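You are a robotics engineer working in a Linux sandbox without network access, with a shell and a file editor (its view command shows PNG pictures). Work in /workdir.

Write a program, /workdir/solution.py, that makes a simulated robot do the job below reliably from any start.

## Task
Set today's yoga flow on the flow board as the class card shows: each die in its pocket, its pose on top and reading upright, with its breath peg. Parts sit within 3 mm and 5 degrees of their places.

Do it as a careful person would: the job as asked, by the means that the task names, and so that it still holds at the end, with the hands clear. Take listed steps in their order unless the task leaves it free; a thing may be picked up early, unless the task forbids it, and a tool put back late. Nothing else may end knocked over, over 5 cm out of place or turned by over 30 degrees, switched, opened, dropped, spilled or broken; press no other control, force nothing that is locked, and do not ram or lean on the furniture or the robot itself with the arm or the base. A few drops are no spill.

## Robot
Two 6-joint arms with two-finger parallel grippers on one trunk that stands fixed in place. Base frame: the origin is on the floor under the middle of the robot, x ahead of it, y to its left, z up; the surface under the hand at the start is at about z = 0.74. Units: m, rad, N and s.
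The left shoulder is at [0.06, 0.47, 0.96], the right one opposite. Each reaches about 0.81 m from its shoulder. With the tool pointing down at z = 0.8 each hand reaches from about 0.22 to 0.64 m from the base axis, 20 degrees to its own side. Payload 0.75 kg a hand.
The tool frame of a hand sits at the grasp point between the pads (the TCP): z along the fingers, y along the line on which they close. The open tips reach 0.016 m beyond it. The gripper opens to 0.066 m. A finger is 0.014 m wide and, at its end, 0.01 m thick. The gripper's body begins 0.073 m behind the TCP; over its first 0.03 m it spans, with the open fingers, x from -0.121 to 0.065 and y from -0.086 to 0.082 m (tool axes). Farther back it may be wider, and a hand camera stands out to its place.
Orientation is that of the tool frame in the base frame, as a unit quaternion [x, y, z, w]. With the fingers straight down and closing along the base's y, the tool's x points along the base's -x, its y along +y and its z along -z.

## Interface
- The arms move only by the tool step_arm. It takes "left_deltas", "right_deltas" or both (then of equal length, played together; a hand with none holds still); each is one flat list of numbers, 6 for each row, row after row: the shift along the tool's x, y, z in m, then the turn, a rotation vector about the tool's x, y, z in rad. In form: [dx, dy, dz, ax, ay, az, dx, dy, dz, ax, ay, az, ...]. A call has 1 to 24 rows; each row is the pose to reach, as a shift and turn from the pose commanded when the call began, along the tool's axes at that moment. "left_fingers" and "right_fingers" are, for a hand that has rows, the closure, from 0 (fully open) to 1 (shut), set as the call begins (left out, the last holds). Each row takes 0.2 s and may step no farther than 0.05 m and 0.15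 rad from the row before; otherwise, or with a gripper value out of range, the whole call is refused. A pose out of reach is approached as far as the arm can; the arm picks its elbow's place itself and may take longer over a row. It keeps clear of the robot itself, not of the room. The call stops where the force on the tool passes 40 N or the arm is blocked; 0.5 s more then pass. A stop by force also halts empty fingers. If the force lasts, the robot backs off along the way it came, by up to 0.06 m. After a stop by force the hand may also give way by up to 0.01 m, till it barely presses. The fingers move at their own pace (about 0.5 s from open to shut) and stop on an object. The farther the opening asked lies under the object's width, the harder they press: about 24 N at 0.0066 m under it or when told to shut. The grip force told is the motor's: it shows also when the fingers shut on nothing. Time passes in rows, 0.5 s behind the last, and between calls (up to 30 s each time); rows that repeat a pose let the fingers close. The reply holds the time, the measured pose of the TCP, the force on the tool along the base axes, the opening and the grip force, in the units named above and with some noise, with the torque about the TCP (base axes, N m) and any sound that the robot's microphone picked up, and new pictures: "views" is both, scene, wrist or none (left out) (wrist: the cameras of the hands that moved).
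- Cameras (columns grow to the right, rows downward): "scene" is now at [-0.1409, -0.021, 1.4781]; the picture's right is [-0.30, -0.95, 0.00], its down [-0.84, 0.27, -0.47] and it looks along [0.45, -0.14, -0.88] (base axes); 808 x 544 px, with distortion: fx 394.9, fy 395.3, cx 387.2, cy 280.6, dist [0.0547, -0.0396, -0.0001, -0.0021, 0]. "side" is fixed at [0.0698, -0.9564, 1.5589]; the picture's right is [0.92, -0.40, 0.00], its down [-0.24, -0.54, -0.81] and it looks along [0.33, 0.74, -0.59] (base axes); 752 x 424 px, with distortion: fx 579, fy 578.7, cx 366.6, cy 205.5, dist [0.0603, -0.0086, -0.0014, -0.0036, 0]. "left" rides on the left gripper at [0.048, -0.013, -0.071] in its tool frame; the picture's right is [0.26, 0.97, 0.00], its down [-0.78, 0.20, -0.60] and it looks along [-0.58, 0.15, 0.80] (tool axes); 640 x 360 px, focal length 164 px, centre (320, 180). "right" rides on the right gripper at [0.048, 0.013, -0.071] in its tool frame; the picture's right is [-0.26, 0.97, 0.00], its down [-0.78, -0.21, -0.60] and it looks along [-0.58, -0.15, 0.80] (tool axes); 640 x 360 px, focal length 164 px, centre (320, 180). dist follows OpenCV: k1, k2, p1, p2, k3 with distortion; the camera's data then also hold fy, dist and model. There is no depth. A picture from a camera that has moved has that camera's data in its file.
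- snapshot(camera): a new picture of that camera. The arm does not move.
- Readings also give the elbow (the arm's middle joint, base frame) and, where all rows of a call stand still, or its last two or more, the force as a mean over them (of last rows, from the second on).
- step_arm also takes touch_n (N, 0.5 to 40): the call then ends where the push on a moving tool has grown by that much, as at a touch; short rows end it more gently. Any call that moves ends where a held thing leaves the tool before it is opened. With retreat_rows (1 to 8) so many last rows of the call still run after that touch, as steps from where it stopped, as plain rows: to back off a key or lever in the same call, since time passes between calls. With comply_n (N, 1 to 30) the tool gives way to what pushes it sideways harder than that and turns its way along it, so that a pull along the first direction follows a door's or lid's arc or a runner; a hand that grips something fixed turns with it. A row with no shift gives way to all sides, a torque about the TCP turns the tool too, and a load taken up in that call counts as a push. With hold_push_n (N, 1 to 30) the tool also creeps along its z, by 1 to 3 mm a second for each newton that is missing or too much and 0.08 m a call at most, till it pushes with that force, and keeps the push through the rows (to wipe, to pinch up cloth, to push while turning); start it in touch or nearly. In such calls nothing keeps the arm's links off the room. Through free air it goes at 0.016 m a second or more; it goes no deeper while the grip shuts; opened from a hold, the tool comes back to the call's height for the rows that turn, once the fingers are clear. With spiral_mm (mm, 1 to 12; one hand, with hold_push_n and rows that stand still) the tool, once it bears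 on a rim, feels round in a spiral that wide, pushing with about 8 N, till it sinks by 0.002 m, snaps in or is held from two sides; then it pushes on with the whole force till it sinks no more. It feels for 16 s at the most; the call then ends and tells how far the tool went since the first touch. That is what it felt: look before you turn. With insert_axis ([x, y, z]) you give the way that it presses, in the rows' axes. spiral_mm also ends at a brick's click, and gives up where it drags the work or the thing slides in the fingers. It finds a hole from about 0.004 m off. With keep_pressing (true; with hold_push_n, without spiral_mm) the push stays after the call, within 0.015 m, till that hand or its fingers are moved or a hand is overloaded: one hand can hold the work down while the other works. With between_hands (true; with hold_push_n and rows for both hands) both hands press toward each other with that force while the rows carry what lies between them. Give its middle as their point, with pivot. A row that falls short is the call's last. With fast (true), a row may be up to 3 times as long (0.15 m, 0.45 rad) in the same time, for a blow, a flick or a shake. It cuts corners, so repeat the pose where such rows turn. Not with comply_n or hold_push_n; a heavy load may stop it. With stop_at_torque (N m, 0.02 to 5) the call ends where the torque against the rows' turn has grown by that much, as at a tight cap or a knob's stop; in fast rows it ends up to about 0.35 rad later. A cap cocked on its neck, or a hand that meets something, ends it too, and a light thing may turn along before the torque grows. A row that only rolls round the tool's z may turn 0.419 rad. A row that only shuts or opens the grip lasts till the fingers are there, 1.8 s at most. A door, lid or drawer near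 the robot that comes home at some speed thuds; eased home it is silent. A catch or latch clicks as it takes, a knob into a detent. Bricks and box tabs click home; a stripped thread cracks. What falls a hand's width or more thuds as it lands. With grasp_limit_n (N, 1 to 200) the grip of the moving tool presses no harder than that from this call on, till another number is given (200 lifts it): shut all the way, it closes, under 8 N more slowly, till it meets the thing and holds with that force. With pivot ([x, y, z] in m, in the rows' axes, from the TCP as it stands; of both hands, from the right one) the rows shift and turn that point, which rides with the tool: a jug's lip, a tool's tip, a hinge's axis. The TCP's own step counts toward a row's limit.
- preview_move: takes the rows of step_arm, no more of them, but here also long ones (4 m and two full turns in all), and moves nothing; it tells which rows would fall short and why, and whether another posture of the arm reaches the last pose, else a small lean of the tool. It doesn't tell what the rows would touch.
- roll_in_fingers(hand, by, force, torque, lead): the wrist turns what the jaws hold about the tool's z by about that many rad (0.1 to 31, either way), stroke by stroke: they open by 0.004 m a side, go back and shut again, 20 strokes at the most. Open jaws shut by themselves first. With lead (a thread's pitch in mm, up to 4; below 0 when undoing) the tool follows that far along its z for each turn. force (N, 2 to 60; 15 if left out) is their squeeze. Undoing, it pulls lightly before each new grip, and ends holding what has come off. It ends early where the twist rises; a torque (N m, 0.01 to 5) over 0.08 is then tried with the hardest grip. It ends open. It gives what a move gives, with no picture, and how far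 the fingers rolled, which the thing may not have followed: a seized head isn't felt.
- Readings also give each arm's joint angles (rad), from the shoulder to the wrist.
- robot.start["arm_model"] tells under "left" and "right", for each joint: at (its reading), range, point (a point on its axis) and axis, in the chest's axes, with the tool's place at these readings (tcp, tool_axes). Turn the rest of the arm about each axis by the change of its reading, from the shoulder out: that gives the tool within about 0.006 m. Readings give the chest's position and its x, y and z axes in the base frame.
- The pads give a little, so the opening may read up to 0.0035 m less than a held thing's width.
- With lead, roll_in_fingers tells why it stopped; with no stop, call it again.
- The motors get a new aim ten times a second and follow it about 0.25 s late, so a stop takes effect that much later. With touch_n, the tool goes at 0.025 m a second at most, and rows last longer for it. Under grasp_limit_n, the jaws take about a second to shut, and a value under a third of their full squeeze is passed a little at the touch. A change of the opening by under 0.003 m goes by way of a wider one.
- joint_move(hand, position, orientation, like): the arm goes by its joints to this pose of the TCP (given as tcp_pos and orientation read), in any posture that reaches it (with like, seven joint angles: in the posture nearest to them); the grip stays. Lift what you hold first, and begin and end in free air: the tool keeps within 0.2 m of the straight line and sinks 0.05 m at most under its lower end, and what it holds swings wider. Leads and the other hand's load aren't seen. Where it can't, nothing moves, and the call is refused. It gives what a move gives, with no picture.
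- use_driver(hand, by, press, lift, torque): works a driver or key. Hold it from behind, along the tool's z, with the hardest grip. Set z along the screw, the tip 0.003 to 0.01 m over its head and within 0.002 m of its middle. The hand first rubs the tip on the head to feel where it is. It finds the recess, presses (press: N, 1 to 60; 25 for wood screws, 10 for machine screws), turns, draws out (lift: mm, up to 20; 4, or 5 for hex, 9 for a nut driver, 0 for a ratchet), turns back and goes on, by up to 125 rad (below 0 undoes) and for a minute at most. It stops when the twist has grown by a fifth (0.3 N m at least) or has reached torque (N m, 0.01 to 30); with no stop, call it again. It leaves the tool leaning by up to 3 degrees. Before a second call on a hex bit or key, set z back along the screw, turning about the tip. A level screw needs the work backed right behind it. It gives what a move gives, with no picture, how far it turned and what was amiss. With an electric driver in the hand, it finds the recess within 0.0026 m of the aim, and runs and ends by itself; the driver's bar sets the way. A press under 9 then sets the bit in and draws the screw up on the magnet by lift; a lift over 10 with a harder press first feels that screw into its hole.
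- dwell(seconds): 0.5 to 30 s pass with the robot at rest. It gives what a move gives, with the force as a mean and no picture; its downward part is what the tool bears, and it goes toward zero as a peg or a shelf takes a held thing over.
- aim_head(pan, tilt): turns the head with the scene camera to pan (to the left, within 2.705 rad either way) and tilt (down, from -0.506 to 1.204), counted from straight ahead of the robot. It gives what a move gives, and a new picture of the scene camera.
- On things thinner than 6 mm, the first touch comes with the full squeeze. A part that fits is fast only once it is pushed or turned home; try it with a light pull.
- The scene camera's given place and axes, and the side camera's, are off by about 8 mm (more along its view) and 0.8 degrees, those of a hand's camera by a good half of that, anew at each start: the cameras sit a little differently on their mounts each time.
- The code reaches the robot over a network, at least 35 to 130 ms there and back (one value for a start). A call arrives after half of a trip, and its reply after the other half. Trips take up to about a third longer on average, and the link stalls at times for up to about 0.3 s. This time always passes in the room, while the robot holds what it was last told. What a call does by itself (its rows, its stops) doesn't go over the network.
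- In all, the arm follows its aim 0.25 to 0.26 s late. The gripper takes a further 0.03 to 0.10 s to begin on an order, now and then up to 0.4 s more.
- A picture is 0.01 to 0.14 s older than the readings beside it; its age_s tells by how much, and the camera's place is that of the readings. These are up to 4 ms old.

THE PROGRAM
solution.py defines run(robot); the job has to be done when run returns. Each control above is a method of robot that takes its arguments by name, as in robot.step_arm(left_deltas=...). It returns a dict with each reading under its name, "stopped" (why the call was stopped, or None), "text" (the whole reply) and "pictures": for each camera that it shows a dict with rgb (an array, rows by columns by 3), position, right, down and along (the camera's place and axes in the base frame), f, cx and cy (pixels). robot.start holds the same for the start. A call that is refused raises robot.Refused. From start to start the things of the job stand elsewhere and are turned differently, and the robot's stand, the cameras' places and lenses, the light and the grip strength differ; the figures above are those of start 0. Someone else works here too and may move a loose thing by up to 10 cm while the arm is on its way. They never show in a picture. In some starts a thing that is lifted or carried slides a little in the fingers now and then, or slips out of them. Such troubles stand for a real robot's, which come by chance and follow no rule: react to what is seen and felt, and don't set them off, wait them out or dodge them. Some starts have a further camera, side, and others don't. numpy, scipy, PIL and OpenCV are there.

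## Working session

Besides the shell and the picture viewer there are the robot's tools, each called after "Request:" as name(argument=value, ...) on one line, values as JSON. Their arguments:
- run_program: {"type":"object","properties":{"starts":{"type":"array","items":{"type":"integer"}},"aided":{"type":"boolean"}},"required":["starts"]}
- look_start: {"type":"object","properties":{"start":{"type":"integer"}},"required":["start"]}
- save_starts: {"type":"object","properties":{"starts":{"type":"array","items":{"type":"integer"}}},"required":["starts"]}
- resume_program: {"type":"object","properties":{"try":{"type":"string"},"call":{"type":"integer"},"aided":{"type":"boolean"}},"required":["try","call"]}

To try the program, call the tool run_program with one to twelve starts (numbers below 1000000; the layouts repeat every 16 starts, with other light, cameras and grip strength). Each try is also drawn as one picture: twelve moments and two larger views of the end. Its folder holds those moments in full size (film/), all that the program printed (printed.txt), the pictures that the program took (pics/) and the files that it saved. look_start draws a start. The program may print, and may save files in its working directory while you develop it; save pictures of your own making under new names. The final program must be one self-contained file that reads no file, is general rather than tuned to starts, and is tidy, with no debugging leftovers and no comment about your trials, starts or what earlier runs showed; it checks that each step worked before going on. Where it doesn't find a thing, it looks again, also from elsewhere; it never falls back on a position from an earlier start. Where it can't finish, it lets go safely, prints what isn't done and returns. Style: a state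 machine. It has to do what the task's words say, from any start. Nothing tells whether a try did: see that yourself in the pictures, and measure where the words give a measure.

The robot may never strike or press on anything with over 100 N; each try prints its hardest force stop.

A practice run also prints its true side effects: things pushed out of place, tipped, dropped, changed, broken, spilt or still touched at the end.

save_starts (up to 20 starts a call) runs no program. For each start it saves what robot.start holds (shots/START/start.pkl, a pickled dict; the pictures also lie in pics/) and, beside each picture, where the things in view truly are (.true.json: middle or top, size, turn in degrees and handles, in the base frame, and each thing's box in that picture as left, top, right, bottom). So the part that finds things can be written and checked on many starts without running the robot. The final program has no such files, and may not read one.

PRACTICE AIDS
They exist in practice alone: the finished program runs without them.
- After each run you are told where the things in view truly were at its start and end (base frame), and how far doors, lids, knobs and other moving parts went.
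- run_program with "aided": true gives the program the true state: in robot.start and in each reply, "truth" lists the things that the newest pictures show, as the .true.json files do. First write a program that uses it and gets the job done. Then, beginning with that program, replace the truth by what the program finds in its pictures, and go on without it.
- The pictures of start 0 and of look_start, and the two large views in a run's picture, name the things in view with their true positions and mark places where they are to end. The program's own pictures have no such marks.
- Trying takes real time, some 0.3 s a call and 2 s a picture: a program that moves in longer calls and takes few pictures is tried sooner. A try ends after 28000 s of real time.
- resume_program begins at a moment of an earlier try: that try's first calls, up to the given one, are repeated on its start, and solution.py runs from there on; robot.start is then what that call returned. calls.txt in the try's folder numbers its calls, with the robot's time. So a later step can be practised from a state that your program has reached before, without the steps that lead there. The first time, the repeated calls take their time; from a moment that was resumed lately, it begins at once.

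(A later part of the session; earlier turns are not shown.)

```bash
cd /workdir; wc -l src/*.py
```

```text
  147 src/arm.py
  105 src/geo.py
   56 src/head.py
   29 src/ink.py
  533 src/job.py
   45 src/kin.py
  269 src/plan.py
  360 src/see.py
  127 src/survey.py
  309 src/vis.py
   16 src/vis0.py
 1996 total
```

```bash
cd /workdir; cat src/job.py
```

```text
# ---------------------------------------------------------------- the job

STIRRING = [(-0.003 - 0.006 * t, (0.0014 + 0.0008 * t) * rz(4 * np.pi * t)[:, 0] * (t < 1)) for t in np.linspace(0, 1, 18)]


class State(enum.Enum):
    READ, SURVEY, CALIBRATE, SEARCH, CHOOSE, APPROACH, GRASP, CARRY, SET_DOWN, INSERT, CHECK, RECOVER, FINISH, DONE = range(14)


class Part:
    """A loose die or peg and its pose, as last seen."""

    def __init__(self, kind, colour, W):
        self.kind, self.colour, self.W = kind, colour, W

    def __str__(self):
        return f"{self.colour} {self.kind.name}"

    @property
    def corners(self):
        return apply(self.W, self.kind.corners)


class Place:
    """A pocket or a hole, with the part that belongs there and that part's pose P on the board."""

    def __init__(self, kind, colour, P, name):
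        self.kind, self.colour, self.P, self.name = kind, colour, P, name
        self.filled, self.tries = False, 0

    def seat(self, board, W):
        """The pose in this place that is nearest to W: a peg may keep its spin."""
        goal = board @ self.P
        if self.kind is PEG:
            spin = goal[:3, :3].T @ W[:3, :3]
            goal = goal @ pose(rz(np.arctan2(spin[1, 0] - spin[0, 1], spin[0, 0] + spin[1, 1])))
        return goal

    def shows_filled(self, view, board):
        T = inv(view.T) @ board @ self.P
        if self.kind is DIE:
            return ink_score(view, T, self.colour, view.blocked) > 0.25
        return sample(view.colour(self.colour), view.pixels(apply(T, HEAD_CORNERS * 0.7))).max() > 0.5


def places_of(flow):
    pockets = [Place(DIE, colour, pose(FACES[face].T, pocket_point(slot) + (DIE_HALF - POCKET_DEPTH) * UP), f"pocket {slot + 1}")
               for slot, (colour, face, _) in enumerate(flow)]
    return pockets + [Place(PEG, breath, pose(p=hole_point(slot) + HEAD_HALF * UP), f"hole {slot + 1}")
                      for slot, (_, _, breath) in enumerate(flow)]


def card_strips(card):
    return [apply(card, grid((-CARD_WIDTH / 2, CARD_WIDTH / 2), (s, s + 0.02), (0, -0.1 * (s > 0))))
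            for s in np.arange(0, CARD_LENGTH, 0.02)]


def within(frame, half):
    """A test of whether points lie over the rectangle of this size round the frame's origin."""
    return lambda points: (np.abs(apply(inv(frame), points)[..., :2]) < half).all(-1)


class Job:
    """Each state is a method that does its step, checks it, and returns the next state or raises a Setback."""

    def __init__(self, robot):
        self.robot = robot
        self.arms = [Arm(robot, hand) for hand in SIDE]
        self.lens, self.gain = np.eye(4), 1.0
        self.board = self.card = self.holder = self.order = None
        self.places, self.loose, self.woodwork, self.spots, self.shunned = [], [], [], [], []
        self.arm = self.part = self.place = self.planner = self.G = self.H = self.hold = self.view = None
        self.searches = self.calibrations = 0

    def run(self):
        state, setbacks = State.READ, 0
        while state is not State.DONE:
            try:
                state = getattr(self, state.name.lower())()
            except (Setback, self.robot.Refused) as setback:
                print(f"{state.name}: {setback}")
                setbacks += 1
                state = State.RECOVER if setbacks < MAX_SETBACKS else State.FINISH if setbacks < MAX_SETBACKS + 3 else State.DONE
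        undone = [place.name for place in self.places if not place.filled] if self.places else ["the whole flow"]
        print("Not done: " + ", ".join(undone) if undone else "The flow is set.")

    # ------------------------------------------------------------ what is known of the table

    def seated(self, kinds=(DIE, PEG)):
        return [Part(p.kind, p.colour, self.board @ p.P) for p in self.places if p.filled and p.kind in kinds]

    def terrain(self, without=None):
        fixed = [ROBOT_PLATE, apply(self.board, corners_of(BOARD_HALF))] + card_strips(self.card) + self.woodwork
        return Terrain(fixed, [part.corners for part in self.loose + self.seated() if part is not without])

    def levels(self, kind):
        """The heights on which a part may rest, each with where that holds."""
        on_board = within(self.board, BOARD_HALF[:2] + 0.005)
        inside = within(self.board, BOARD_HALF[:2])
        area = within(pose(p=np.r_[WORK_AREA.mean(0), 0]), np.ptp(WORK_AREA, axis=0) / 2)
        levels = [(TABLE, lambda points: area(points) & ~inside(points)), (BOARD_TOP, on_board)]
        if kind is DIE:
            levels.append((BOARD_TOP - POCKET_DEPTH, within(self.board @ pose(p=(0, POCKET_V, 0)), (0.18, 0.008))))
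        if self.holder is not None:
            levels.append((self.holder[2, 3], within(self.holder, HOLDER_HALF[:2])))
        return levels

    def parts_in(self, view, farthest):
        """The dice and pegs that show in the view and have not been seated."""
        filled = [part.colour for part in self.seated([DIE])]
        dice = [(colour,) + find_die(view, colour, self.levels(DIE)) for colour in DICE if colour not in filled]
        parts = [Part(DIE, colour, W) for colour, score, W in dice if score > 0.35]
        for colour in BREATHS:
            pegs = [Part(PEG, colour, W) for _, W in find_pegs(view, colour, self.levels(PEG), farthest)
                    if all(gap(W, peg.W)[0] > 0.016 for peg in self.seated([PEG]))]
            parts += pegs[:self.wanted(colour)]
        return parts

    def wanted(self, colour):
        return sum(place.colour == colour and not place.filled for place in self.places)

    def missing(self):
        return {place.colour for place in self.places
                if sum(part.colour == place.colour for part in self.loose) < self.wanted(place.colour)}

    def fit_board(self, view, starts, prior, pivot, expected):
        dice = [(place.colour, place.P) for place in self.places if place.filled and place.kind is DIE]
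        match = set_board_matches(view, dice, [part.corners for part in self.loose + self.seated([PEG])])
        return max((fit_pose(view, T, match, (9, 6, 4, 3, 2, 2), prior, pivot, expected) for T in starts), key=lambda fit: fit.count)

    def head_view(self, pan, tilt):
        picture = self.robot.aim_head(pan=pan, tilt=tilt)["pictures"]["scene"]
        if not self.places:
            self.gain = table_gain(View(picture, picture_pose(picture)))
        return View(picture, picture_pose(picture) @ self.lens, self.gain)

    # ------------------------------------------------------------ moves and looks that the states share

    def travel(self, arm, G, opening, held=None, H=None):
        points = gripper_points(arm.hand, opening)
        if held is not None:
            points = np.r_[points, apply(H, filled(held.kind.corners, 0.008))]
        path = route(arm, G, self.terrain(held), points)
        if path is None:
            raise Setback("no free way there")
        arm.follow(path, opening=None if held else opening)

    def park(self, arm):
        G = tool(PARK[arm.hand])
        if gap(arm.T, G)[0] > 0.03:
            if arm.T[2, 3] < 1.02:
                self.travel(arm, G, FULL_OPENING)
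            arm.swing(G)

    def look_at_part(self):
        """Takes a picture and blocks out what hides the part: the board, and other parts, whose share of it is given."""
        view = self.view = self.arm.look()
        corners = self.part.corners
        own, before = (np.zeros_like(view.blocked) for _ in range(2))
        view.draw(own, apply(inv(view.T), corners))
        for other in self.loose + self.seated():
            if gap(other.W, view.T)[0] < gap(self.part.W, view.T)[0] - 0.02:
                view.draw(before, apply(inv(view.T) @ other.W, 1.1 * other.kind.corners))
        view.blocked |= before & cv2.dilate(own, np.ones((15, 15), np.uint8))
        if corners[:, 2].min() < BOARD_TOP - 0.004 and within(self.board, BOARD_HALF[:2])(self.part.W[:3, 3]):
            above = view.draw(np.zeros_like(own), apply(inv(view.T), np.maximum(corners, (-1, -1, BOARD_TOP))))
            view.blocked |= cv2.dilate(own & ~above, np.ones((3, 3), np.uint8)) & ~above
        return (own & before).sum() / (own.sum() + 1)

    def locate(self):
        """Finds the part at rest near where it is believed to be."""
        self.look_at_part()
        part, view = self.part, self.view
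        if part.kind is DIE:
            score, T = sight_die(view, inv(view.T) @ part.W, part.colour, belief(0.006, 0.1), [])
            found = [(score, view.T @ T) if score > 0.5 else find_die(view, part.colour, self.levels(DIE))]
        else:
            found = find_pegs(view, part.colour, self.levels(PEG), 0.3)
        found = [W for score, W in found if score > 0.4 and gap(W, part.W)[0] < 0.007 + part.kind.radius]
        if not found:
            raise Setback(f"the {part} is not where it was")
        part.W = levelled(found[0]) if gap(found[0], levelled(found[0]))[1] < 0.12 else found[0]

    def sight_held(self, settled=False):
        """Looks at the part in the fingers. Once its pose there is settled, only a clear slide changes it."""
        arm, part = self.arm, self.part
        if abs(arm.width - part.kind.widths[self.hold]) > 0.007:
            raise Setback(f"the {part} is not in the fingers")
        part.W = arm.T @ self.H
        if self.look_at_part() > 0.25:
            return
        slides = np.r_[grid((-0.006, 0, 0.006), [0], (-0.006, 0, 0.006), [0], (-0.3, 0, 0.3), [0]),
                       np.outer((-0.012, -0.018, -0.024), np.r_[arm.T[2, :3], 0, 0, 0])] @ np.kron(np.eye(2), arm.mount[:3, :3])
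        prior = belief((0.004, 0.0015, 0.004), (0.04, 0.08, 0.04), arm.mount[:3, :3].T)
        score, T = part.kind.sight(self.view, inv(arm.mount) @ self.H, part.colour, prior, slides)
        if score > 0.3 and not (settled and close(arm.mount @ T, self.H, 0.0025, 0.08)):
            self.H = arm.mount @ T
        part.W = arm.T @ self.H
        if score <= 0.3 or np.linalg.norm(self.H[:3, 3] - GRIP) > 0.012:
            raise Setback(f"the {part} does not sit in the fingers as it should")

    def sight_board(self, board, shift, turn):
        """The board's pose as the hand's last picture has it."""
        T = inv(self.view.T) @ board
        fit = self.fit_board(self.view, [T], belief(shift, turn), inv(self.arm.mount)[:3, 3], T)
        if fit.support < 0.25 or fit.count < 20:
            raise Setback("the board does not show where it was")
        return self.view.T @ fit.T

    def let_go(self):
        """Opens the fingers a little and lifts them off the part."""
        arm, part = self.arm, self.part
        arm.fingers(part.kind.opening(self.hold))
        self.H = None
        arm.glide(moved(arm.T, HOVER * UP), step=0.012)

    # ------------------------------------------------------------ the states

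    def read(self):
        """Finds the board, which also trues up the head's camera, and reads the class card."""
        for arm in self.arms:
            arm.swing(tool(PARK[arm.hand]))
        for aim in HEAD_AIMS * 2:
            view = self.head_view(*aim)
            fits = find_board(view, 0.012)
            if fits and fits[0].support > 0.7:
                self.board = levelled(view.T @ fits[0].T)
                self.board[:3, 3] = view.on_plane(view.project(self.board[:3, 3]), BOARD_TOP)
                truly = self.board @ inv(fits[0].T)
                self.lens, view.T = self.lens @ inv(view.T) @ truly, truly
                self.card, flow = read_card(view)
                if flow:
                    self.places = places_of(flow)
                    return State.SURVEY
        print("The board or the class card was not found.")
        return State.FINISH

    def survey(self):
        """Takes stock of the table with the hands out of the way."""
        for arm in self.arms:
            self.park(arm)
        view = self.head_view(*HEAD_AIMS[0])
        self.track_board(view)
        for place in self.places:
            place.filled = bool(place.filled and place.shows_filled(view, self.board))
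        before, self.loose = self.loose, self.parts_in(view, 2.0)
        for part in self.loose:
            for old in before:
                if old.colour == part.colour and part.kind.alike(old.W, part.W):
                    part.W = old.W
        known = [apply(self.board, corners_of(BOARD_HALF))] + [part.corners for part in self.loose + self.seated()]
        self.holder, others = find_woodwork(view, known)
        self.woodwork = [np.r_[points, points + 0.075 * UP] for points in others]
        if self.holder is not None:
            self.woodwork.append(apply(self.holder, corners_of(HOLDER_HALF)))
        self.spots = free_spots(view)
        return State.CALIBRATE if self.able_arms() != self.arms and self.calibrations < 2 else State.CHOOSE

    def track_board(self, view):
        T = inv(view.T) @ self.board
        starts = [T]
        for _ in range(2):
            prior = resting_belief(view, (0.02, 0.02, 0.0005), (0.002, 0.002, 0.1))
            fit = max((self.fit_board(view, [start], prior, start[:3, 3], start) for start in starts), key=lambda fit: fit.count)
            if fit.support > 0.6:
                if not close(fit.T, T, 0.002, 0.007):
                    self.board, self.order = levelled(view.T @ fit.T), None
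                return
            W = slab_guess(view, view.colour("wood"), BOARD_HALF)[1]
            starts = [inv(view.T) @ W @ pose(rz(np.pi * (W[:3, 0] @ self.board[:3, 0] < 0)))]

    def calibrate(self):
        """Learns each arm's offsets from its views of the board in several postures."""
        self.calibrations += 1
        for arm in self.arms:
            for G in self.board_outlooks(arm):
                if arm.lessons < 4:
                    self.take_over(arm)
                    self.travel(arm, G, FULL_OPENING)
                    view = arm.look()
                    T, pivot = inv(view.T) @ self.board, inv(arm.mount)[:3, 3]
                    starts = likely_turns(view, T, pivot, 0.11) if arm.lessons < 2 else [T]
                    fit = self.fit_board(view, starts, belief(0.012, 0.08), pivot, T)
                    if fit.support > 0.6:
                        arm.learn(self.board, fit, pivot)
        return State.CHOOSE if self.able_arms() == self.arms else State.SURVEY

    def board_outlooks(self, arm):
        """Tool poses from which the hand's camera sees the board, drawn toward the shoulder as far as they must be."""
        terrain = self.terrain()
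        along = self.board[:3, 0] * np.sign(self.board[1, 0]) * -SIDE[arm.hand]
        for u, height, yaw, tilt in CALIBRATION:
            p = self.board[:3, 3] + u * along + (-0.07, 0, height)
            outward = unit((p - SHOULDER[arm.hand]) * (1, 1, 0))
            poses = (tool(p - back * outward, heading(outward) / 2 + yaw, np.radians(tilt)) for back in np.arange(8) * 0.03)
            yield from itertools.islice((G for G in poses if pose_cost(arm, moved(G, -0.03 * UP), FULL_OPENING, terrain) < 1), 1)

    def able_arms(self):
        return [arm for arm in self.arms if arm.lessons >= 2]

    def search(self):
        """Looks for the missing parts with the head turned elsewhere, then with the hands' cameras from above."""
        self.searches += 1
        for view, farthest in self.search_views():
            for part in self.parts_in(view, farthest):
                if part.colour in self.missing() and all(gap(part.W, other.W)[0] > 0.018 for other in self.loose):
                    self.loose.append(part)
            if not self.missing():
                break
        return State.CHOOSE

    def search_views(self):
        for arm in self.arms:
            self.park(arm)
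        for aim in HEAD_AIMS[1:]:
            yield self.head_view(*aim), 2.0
        for arm in self.able_arms():
            self.take_over(arm)
            for x, y in grid((0.5, 0.33), (0.3, 0.12, -0.05)) * (1, -SIDE[arm.hand]):
                G = tool((x, y, 0.93), heading((x, y, 0) - SHOULDER[arm.hand]), 0.4)
                if pose_cost(arm, G, FULL_OPENING, self.terrain()) < 1:
                    self.travel(arm, G, FULL_OPENING)
                    yield arm.look(), 0.4

    def take_over(self, arm):
        """Makes this arm the working one."""
        self.park(next(other for other in self.arms if other is not arm))
        self.arm = arm

    def partners(self):
        """For each open place its loose part, if seen: pegs go where one arm can take them, and stay where they sit."""
        def cost(place, part):
            ends = np.array([part.W[:3, 3], (self.board @ place.P)[:3, 3]])
            stretch = min((np.maximum(np.linalg.norm(ends - SHOULDER[hand], axis=1) - 0.6, 0) ** 2).sum() for hand in SIDE)
            return 100 * (place.colour != part.colour) + stretch - (np.linalg.norm(ends[0] - ends[1]) < 0.008)

        places = [place for place in self.places if not place.filled]
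        costs = np.reshape([cost(place, part) for place in places for part in self.loose], (len(places), len(self.loose)))
        return {places[i]: self.loose[j] for i, j in zip(*linear_sum_assignment(costs)) if costs[i, j] < 50}

    def choose(self):
        """Picks the next place: one that leaves room for the others, and whose part is easy to fetch as things stand."""
        if not self.able_arms():
            print("Neither hand's camera makes out the board.")
            return State.FINISH
        if self.missing() and self.searches < 1:
            return State.SEARCH
        if self.order is None:
            bare = Terrain([ROBOT_PLATE, apply(self.board, corners_of(BOARD_HALF))] + card_strips(self.card), [])
            self.order = filling_order(self.able_arms(), bare, self.board, self.places)
        step, regret = (table[sum(place.filled << i for i, place in enumerate(self.places))] for table in self.order)
        regret = regret + [0.4 * place.tries for place in self.places]
        partners, best = self.partners(), np.inf
        for i in np.argsort(regret):
            place = self.places[i]
            part, goal = partners.get(place), self.board @ place.P
            if part is None or place.tries >= TRIES or best < regret[i] + 0.35 or any(
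                    gap(other.W, goal)[0] < other.kind.radius + place.kind.radius for other in self.loose if other is not part):
                continue
            planner = Planner(self.able_arms(), self.terrain(part), part.kind, goal, self.spots, self.shunned)
            overturn = np.arccos(np.clip(part.W[2, :3] @ goal[2, :3], -1, 1))
            excess = regret[i] + max(planner.pick(part.W)[0] - step[i] - overturn, 0)
            if excess < best:
                best, self.place, self.part, self.planner = excess, place, part, planner
        if best < np.inf:
            self.place.tries += 1
            return State.APPROACH
        return State.SEARCH if self.missing() and self.searches < 3 else State.FINISH

    def approach(self):
        """Brings a hand over the part and makes sure of its pose."""
        part, near, relieved = self.part, None, None
        for _ in range(5):
            cost, arm, G, self.hold = self.planner.pick(part.W, near, relieved)
            if cost == np.inf:
                raise Setback(f"no way to grip the {part}")
            self.G = G
            if near is not None and arm is near[0] and close(G, near[1], 0.012, 0.25):
                return State.GRASP
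            self.take_over(arm)
            self.travel(arm, moved(G, HOVER * UP), part.kind.opening(self.hold))
            self.locate()
            if near is not None and arm is not near[0]:
                relieved = near[0]
            near = (arm, G)
            if self.is_seated():
                return State.SURVEY
        raise Setback(f"the {part} does not keep its place")

    def is_seated(self):
        """Whether the part, as just seen, sits in its place; if so, the place is filled. Depth is seen less well than the rest."""
        part, place = self.part, self.place
        if gap(part.W, self.board @ place.P)[0] > 0.012:
            return False
        seat = place.seat(self.sight_board(self.board, 0.005, 0.03), part.W)
        miss, ray = part.W[:3, 3] - seat[:3, 3], unit(seat[:3, 3] - self.view.T[:3, 3])
        if abs(miss @ ray) < 0.006 and np.linalg.norm(np.cross(miss, ray)) < 0.0025 and gap(part.W, seat)[1] < 0.09:
            place.filled, self.searches = True, 0
            self.loose.remove(part)
        return place.filled

    def grasp(self):
        """Lowers the hand, shuts it and lifts the part."""
        arm, part, G = self.arm, self.part, self.G
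        self.shunned.append((arm.hand, G))
        arm.glide(moved(G, 0.035 * UP), G, step=0.01)
        if gap(arm.T, G)[0] > 0.007:
            raise Setback("the hand does not get down to the part")
        arm.fingers(0.0, rows=5)
        if abs(arm.width - part.kind.widths[self.hold]) > 0.005:
            raise Setback(f"the fingers missed the {part}")
        self.H = part.kind.gripped(inv(arm.T) @ part.W)
        arm.glide(moved(arm.T, HOVER * UP), step=0.015)
        self.sight_held()
        self.shunned.pop()
        return State.CARRY

    def carry(self):
        """Takes the part to above its place, or above a free spot where it is set down to be gripped anew."""
        arm = self.arm
        for _ in range(4):
            goal, final = self.planner.put(arm, self.H, self.hold)
            if goal is None:
                raise Setback("no way to put the part down")
            self.G = goal @ inv(self.H)
            self.travel(arm, moved(self.G, HOVER * UP), self.part.kind.opening(self.hold), self.part, self.H)
            self.sight_held()
            if close(goal @ inv(self.H), self.G, 0.01, 0.12):
                self.G = goal @ inv(self.H) if final else moved(self.G, (goal[2, 3] - (self.G @ self.H)[2, 3]) * UP)
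                return State.INSERT if final else State.SET_DOWN
        raise Setback("the part keeps sliding in the fingers")

    def set_down(self):
        arm, part = self.arm, self.part
        arm.glide(moved(self.G, 0.02 * UP), self.G, step=0.008)
        W = arm.T @ self.H
        self.let_go()
        part.W = part.kind.resting(levelled(W)[:3, :3], W[:3, 3])
        self.locate()
        self.place.tries += 0.25
        return State.APPROACH if self.place.tries < TRIES else State.SURVEY

    def insert(self):
        """Lowers the part into its place and stirs it if it bears on the rim. Each new try is corrected by the last miss."""
        arm, part, place, sink = self.arm, self.part, self.place, self.part.kind.sink
        board = self.sight_board(self.board, 0.005, 0.03)
        if gap(board @ place.P, self.board @ place.P)[0] > 0.012:
            raise Setback("the board has moved")
        bias = np.zeros(3)

        def over(height, shift):
            """The tool's pose with the part's foot so high over the rim."""
            return moved(place.seat(board, arm.T @ self.H), (sink + height) * board[:3, 2] + shift) @ inv(self.H)

        def felt_depth():
            return (over(0, bias)[:3, 3] - arm.T[:3, 3]) @ board[:3, 2]

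        def seen_miss():
            """From the middle of the rim to the part's foot."""
            nonlocal board
            self.sight_held(settled=True)
            with contextlib.suppress(Setback):
                board = self.sight_board(board, 0.002, 0.015)
            rim = moved(board @ place.P, (sink - part.kind.foot) * board[:3, 2])[:3, 3]
            return apply(part.W @ inv(place.seat(board, part.W)), rim - sink * board[:3, 2]) - rim

        arm.glide(over(0.025, bias), over(0.008, bias), step=0.012)
        bias -= 0.6 * (seen_miss() - 0.008 * board[:3, 2])
        H = self.H
        for hop in range(HOPS):
            if self.H is not H and self.planner.cost(arm, over(0.003 - sink, 0 * UP), self.hold) == np.inf:
                arm.glide(moved(arm.T, 0.03 * UP), step=0.012)
                return State.CARRY
            dither = 0.0005 * np.sqrt(hop) * rz(2.4 * hop)[:, 0]
            arm.glide(*(over(height, bias + dither) for height in (0.008, 0.004, -0.006)), step=0.004)
            if felt_depth() < 0.004:
                arm.glide(*(over(height, bias + dither + rz(hop) @ shift) for height, shift in STIRRING))
            if felt_depth() > 0.004:
                arm.glide(moved(arm.T, (felt_depth() - sink - 0.0015) * UP), step=0.003)
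            depth, miss = felt_depth(), seen_miss()
            height = miss @ board[:3, 2]
            if depth > 0.006 and height < -0.006:
                self.let_go()
                part.W = place.seat(board, part.W)
                return State.CHECK
            bias -= 0.4 * (miss - dither) * (1, 1, 0) + np.clip(height + depth, -0.002, 0.002) * UP
            arm.glide(moved(arm.T, (0.008 + max(depth, 0)) * UP), step=0.005)
        raise Setback(f"the {part} does not go into {place.name}")

    def check(self):
        self.locate()
        if not self.is_seated():
            print(f"CHECK: the {self.part} does not sit in {self.place.name}")
        return State.SURVEY

    def recover(self):
        """Frees the hand after a setback; a part that it still holds is first put on the table."""
        arm = self.arm
        if arm is not None:
            if arm.stopped:
                arm.swing(moved(arm.T, 0.02 * UP))
            if self.H is not None and arm.holding:
                self.put_away()
            self.H = None
            arm.fingers(max(0.03, min(arm.width + 0.012, FULL_OPENING)))
            stop = raised(arm, arm.T, min(arm.T[2, 3] + HOVER, 1.06))
            if stop is not None:
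                arm.glide(arm.placed(stop), step=0.012)
        return State.SURVEY if self.places else State.FINISH

    def put_away(self):
        arm, part, H = self.arm, self.part, self.H
        self.H = None
        terrain, opening = self.terrain(part), part.kind.opening(self.hold)
        goals = [part.kind.resting(rz(yaw) @ (arm.T @ H)[:3, :3], spot) @ inv(H) for spot in self.spots for yaw in YAWS]
        cost, k = min(((pose_cost(arm, G, opening, terrain) + gap(G, arm.T)[0], k) for k, G in enumerate(goals)), default=(np.inf, 0))
        if cost < np.inf:
            arm.glide(moved(arm.T, 0.02 * UP), step=0.01)
            self.travel(arm, moved(goals[k], HOVER * UP), opening, part, H)
            arm.glide(goals[k], step=0.008)

    def finish(self):
        if self.H is not None:
            self.recover()
        for arm in self.arms:
            self.park(arm)
        return State.DONE


def run(robot):
    Job(robot).run()
```

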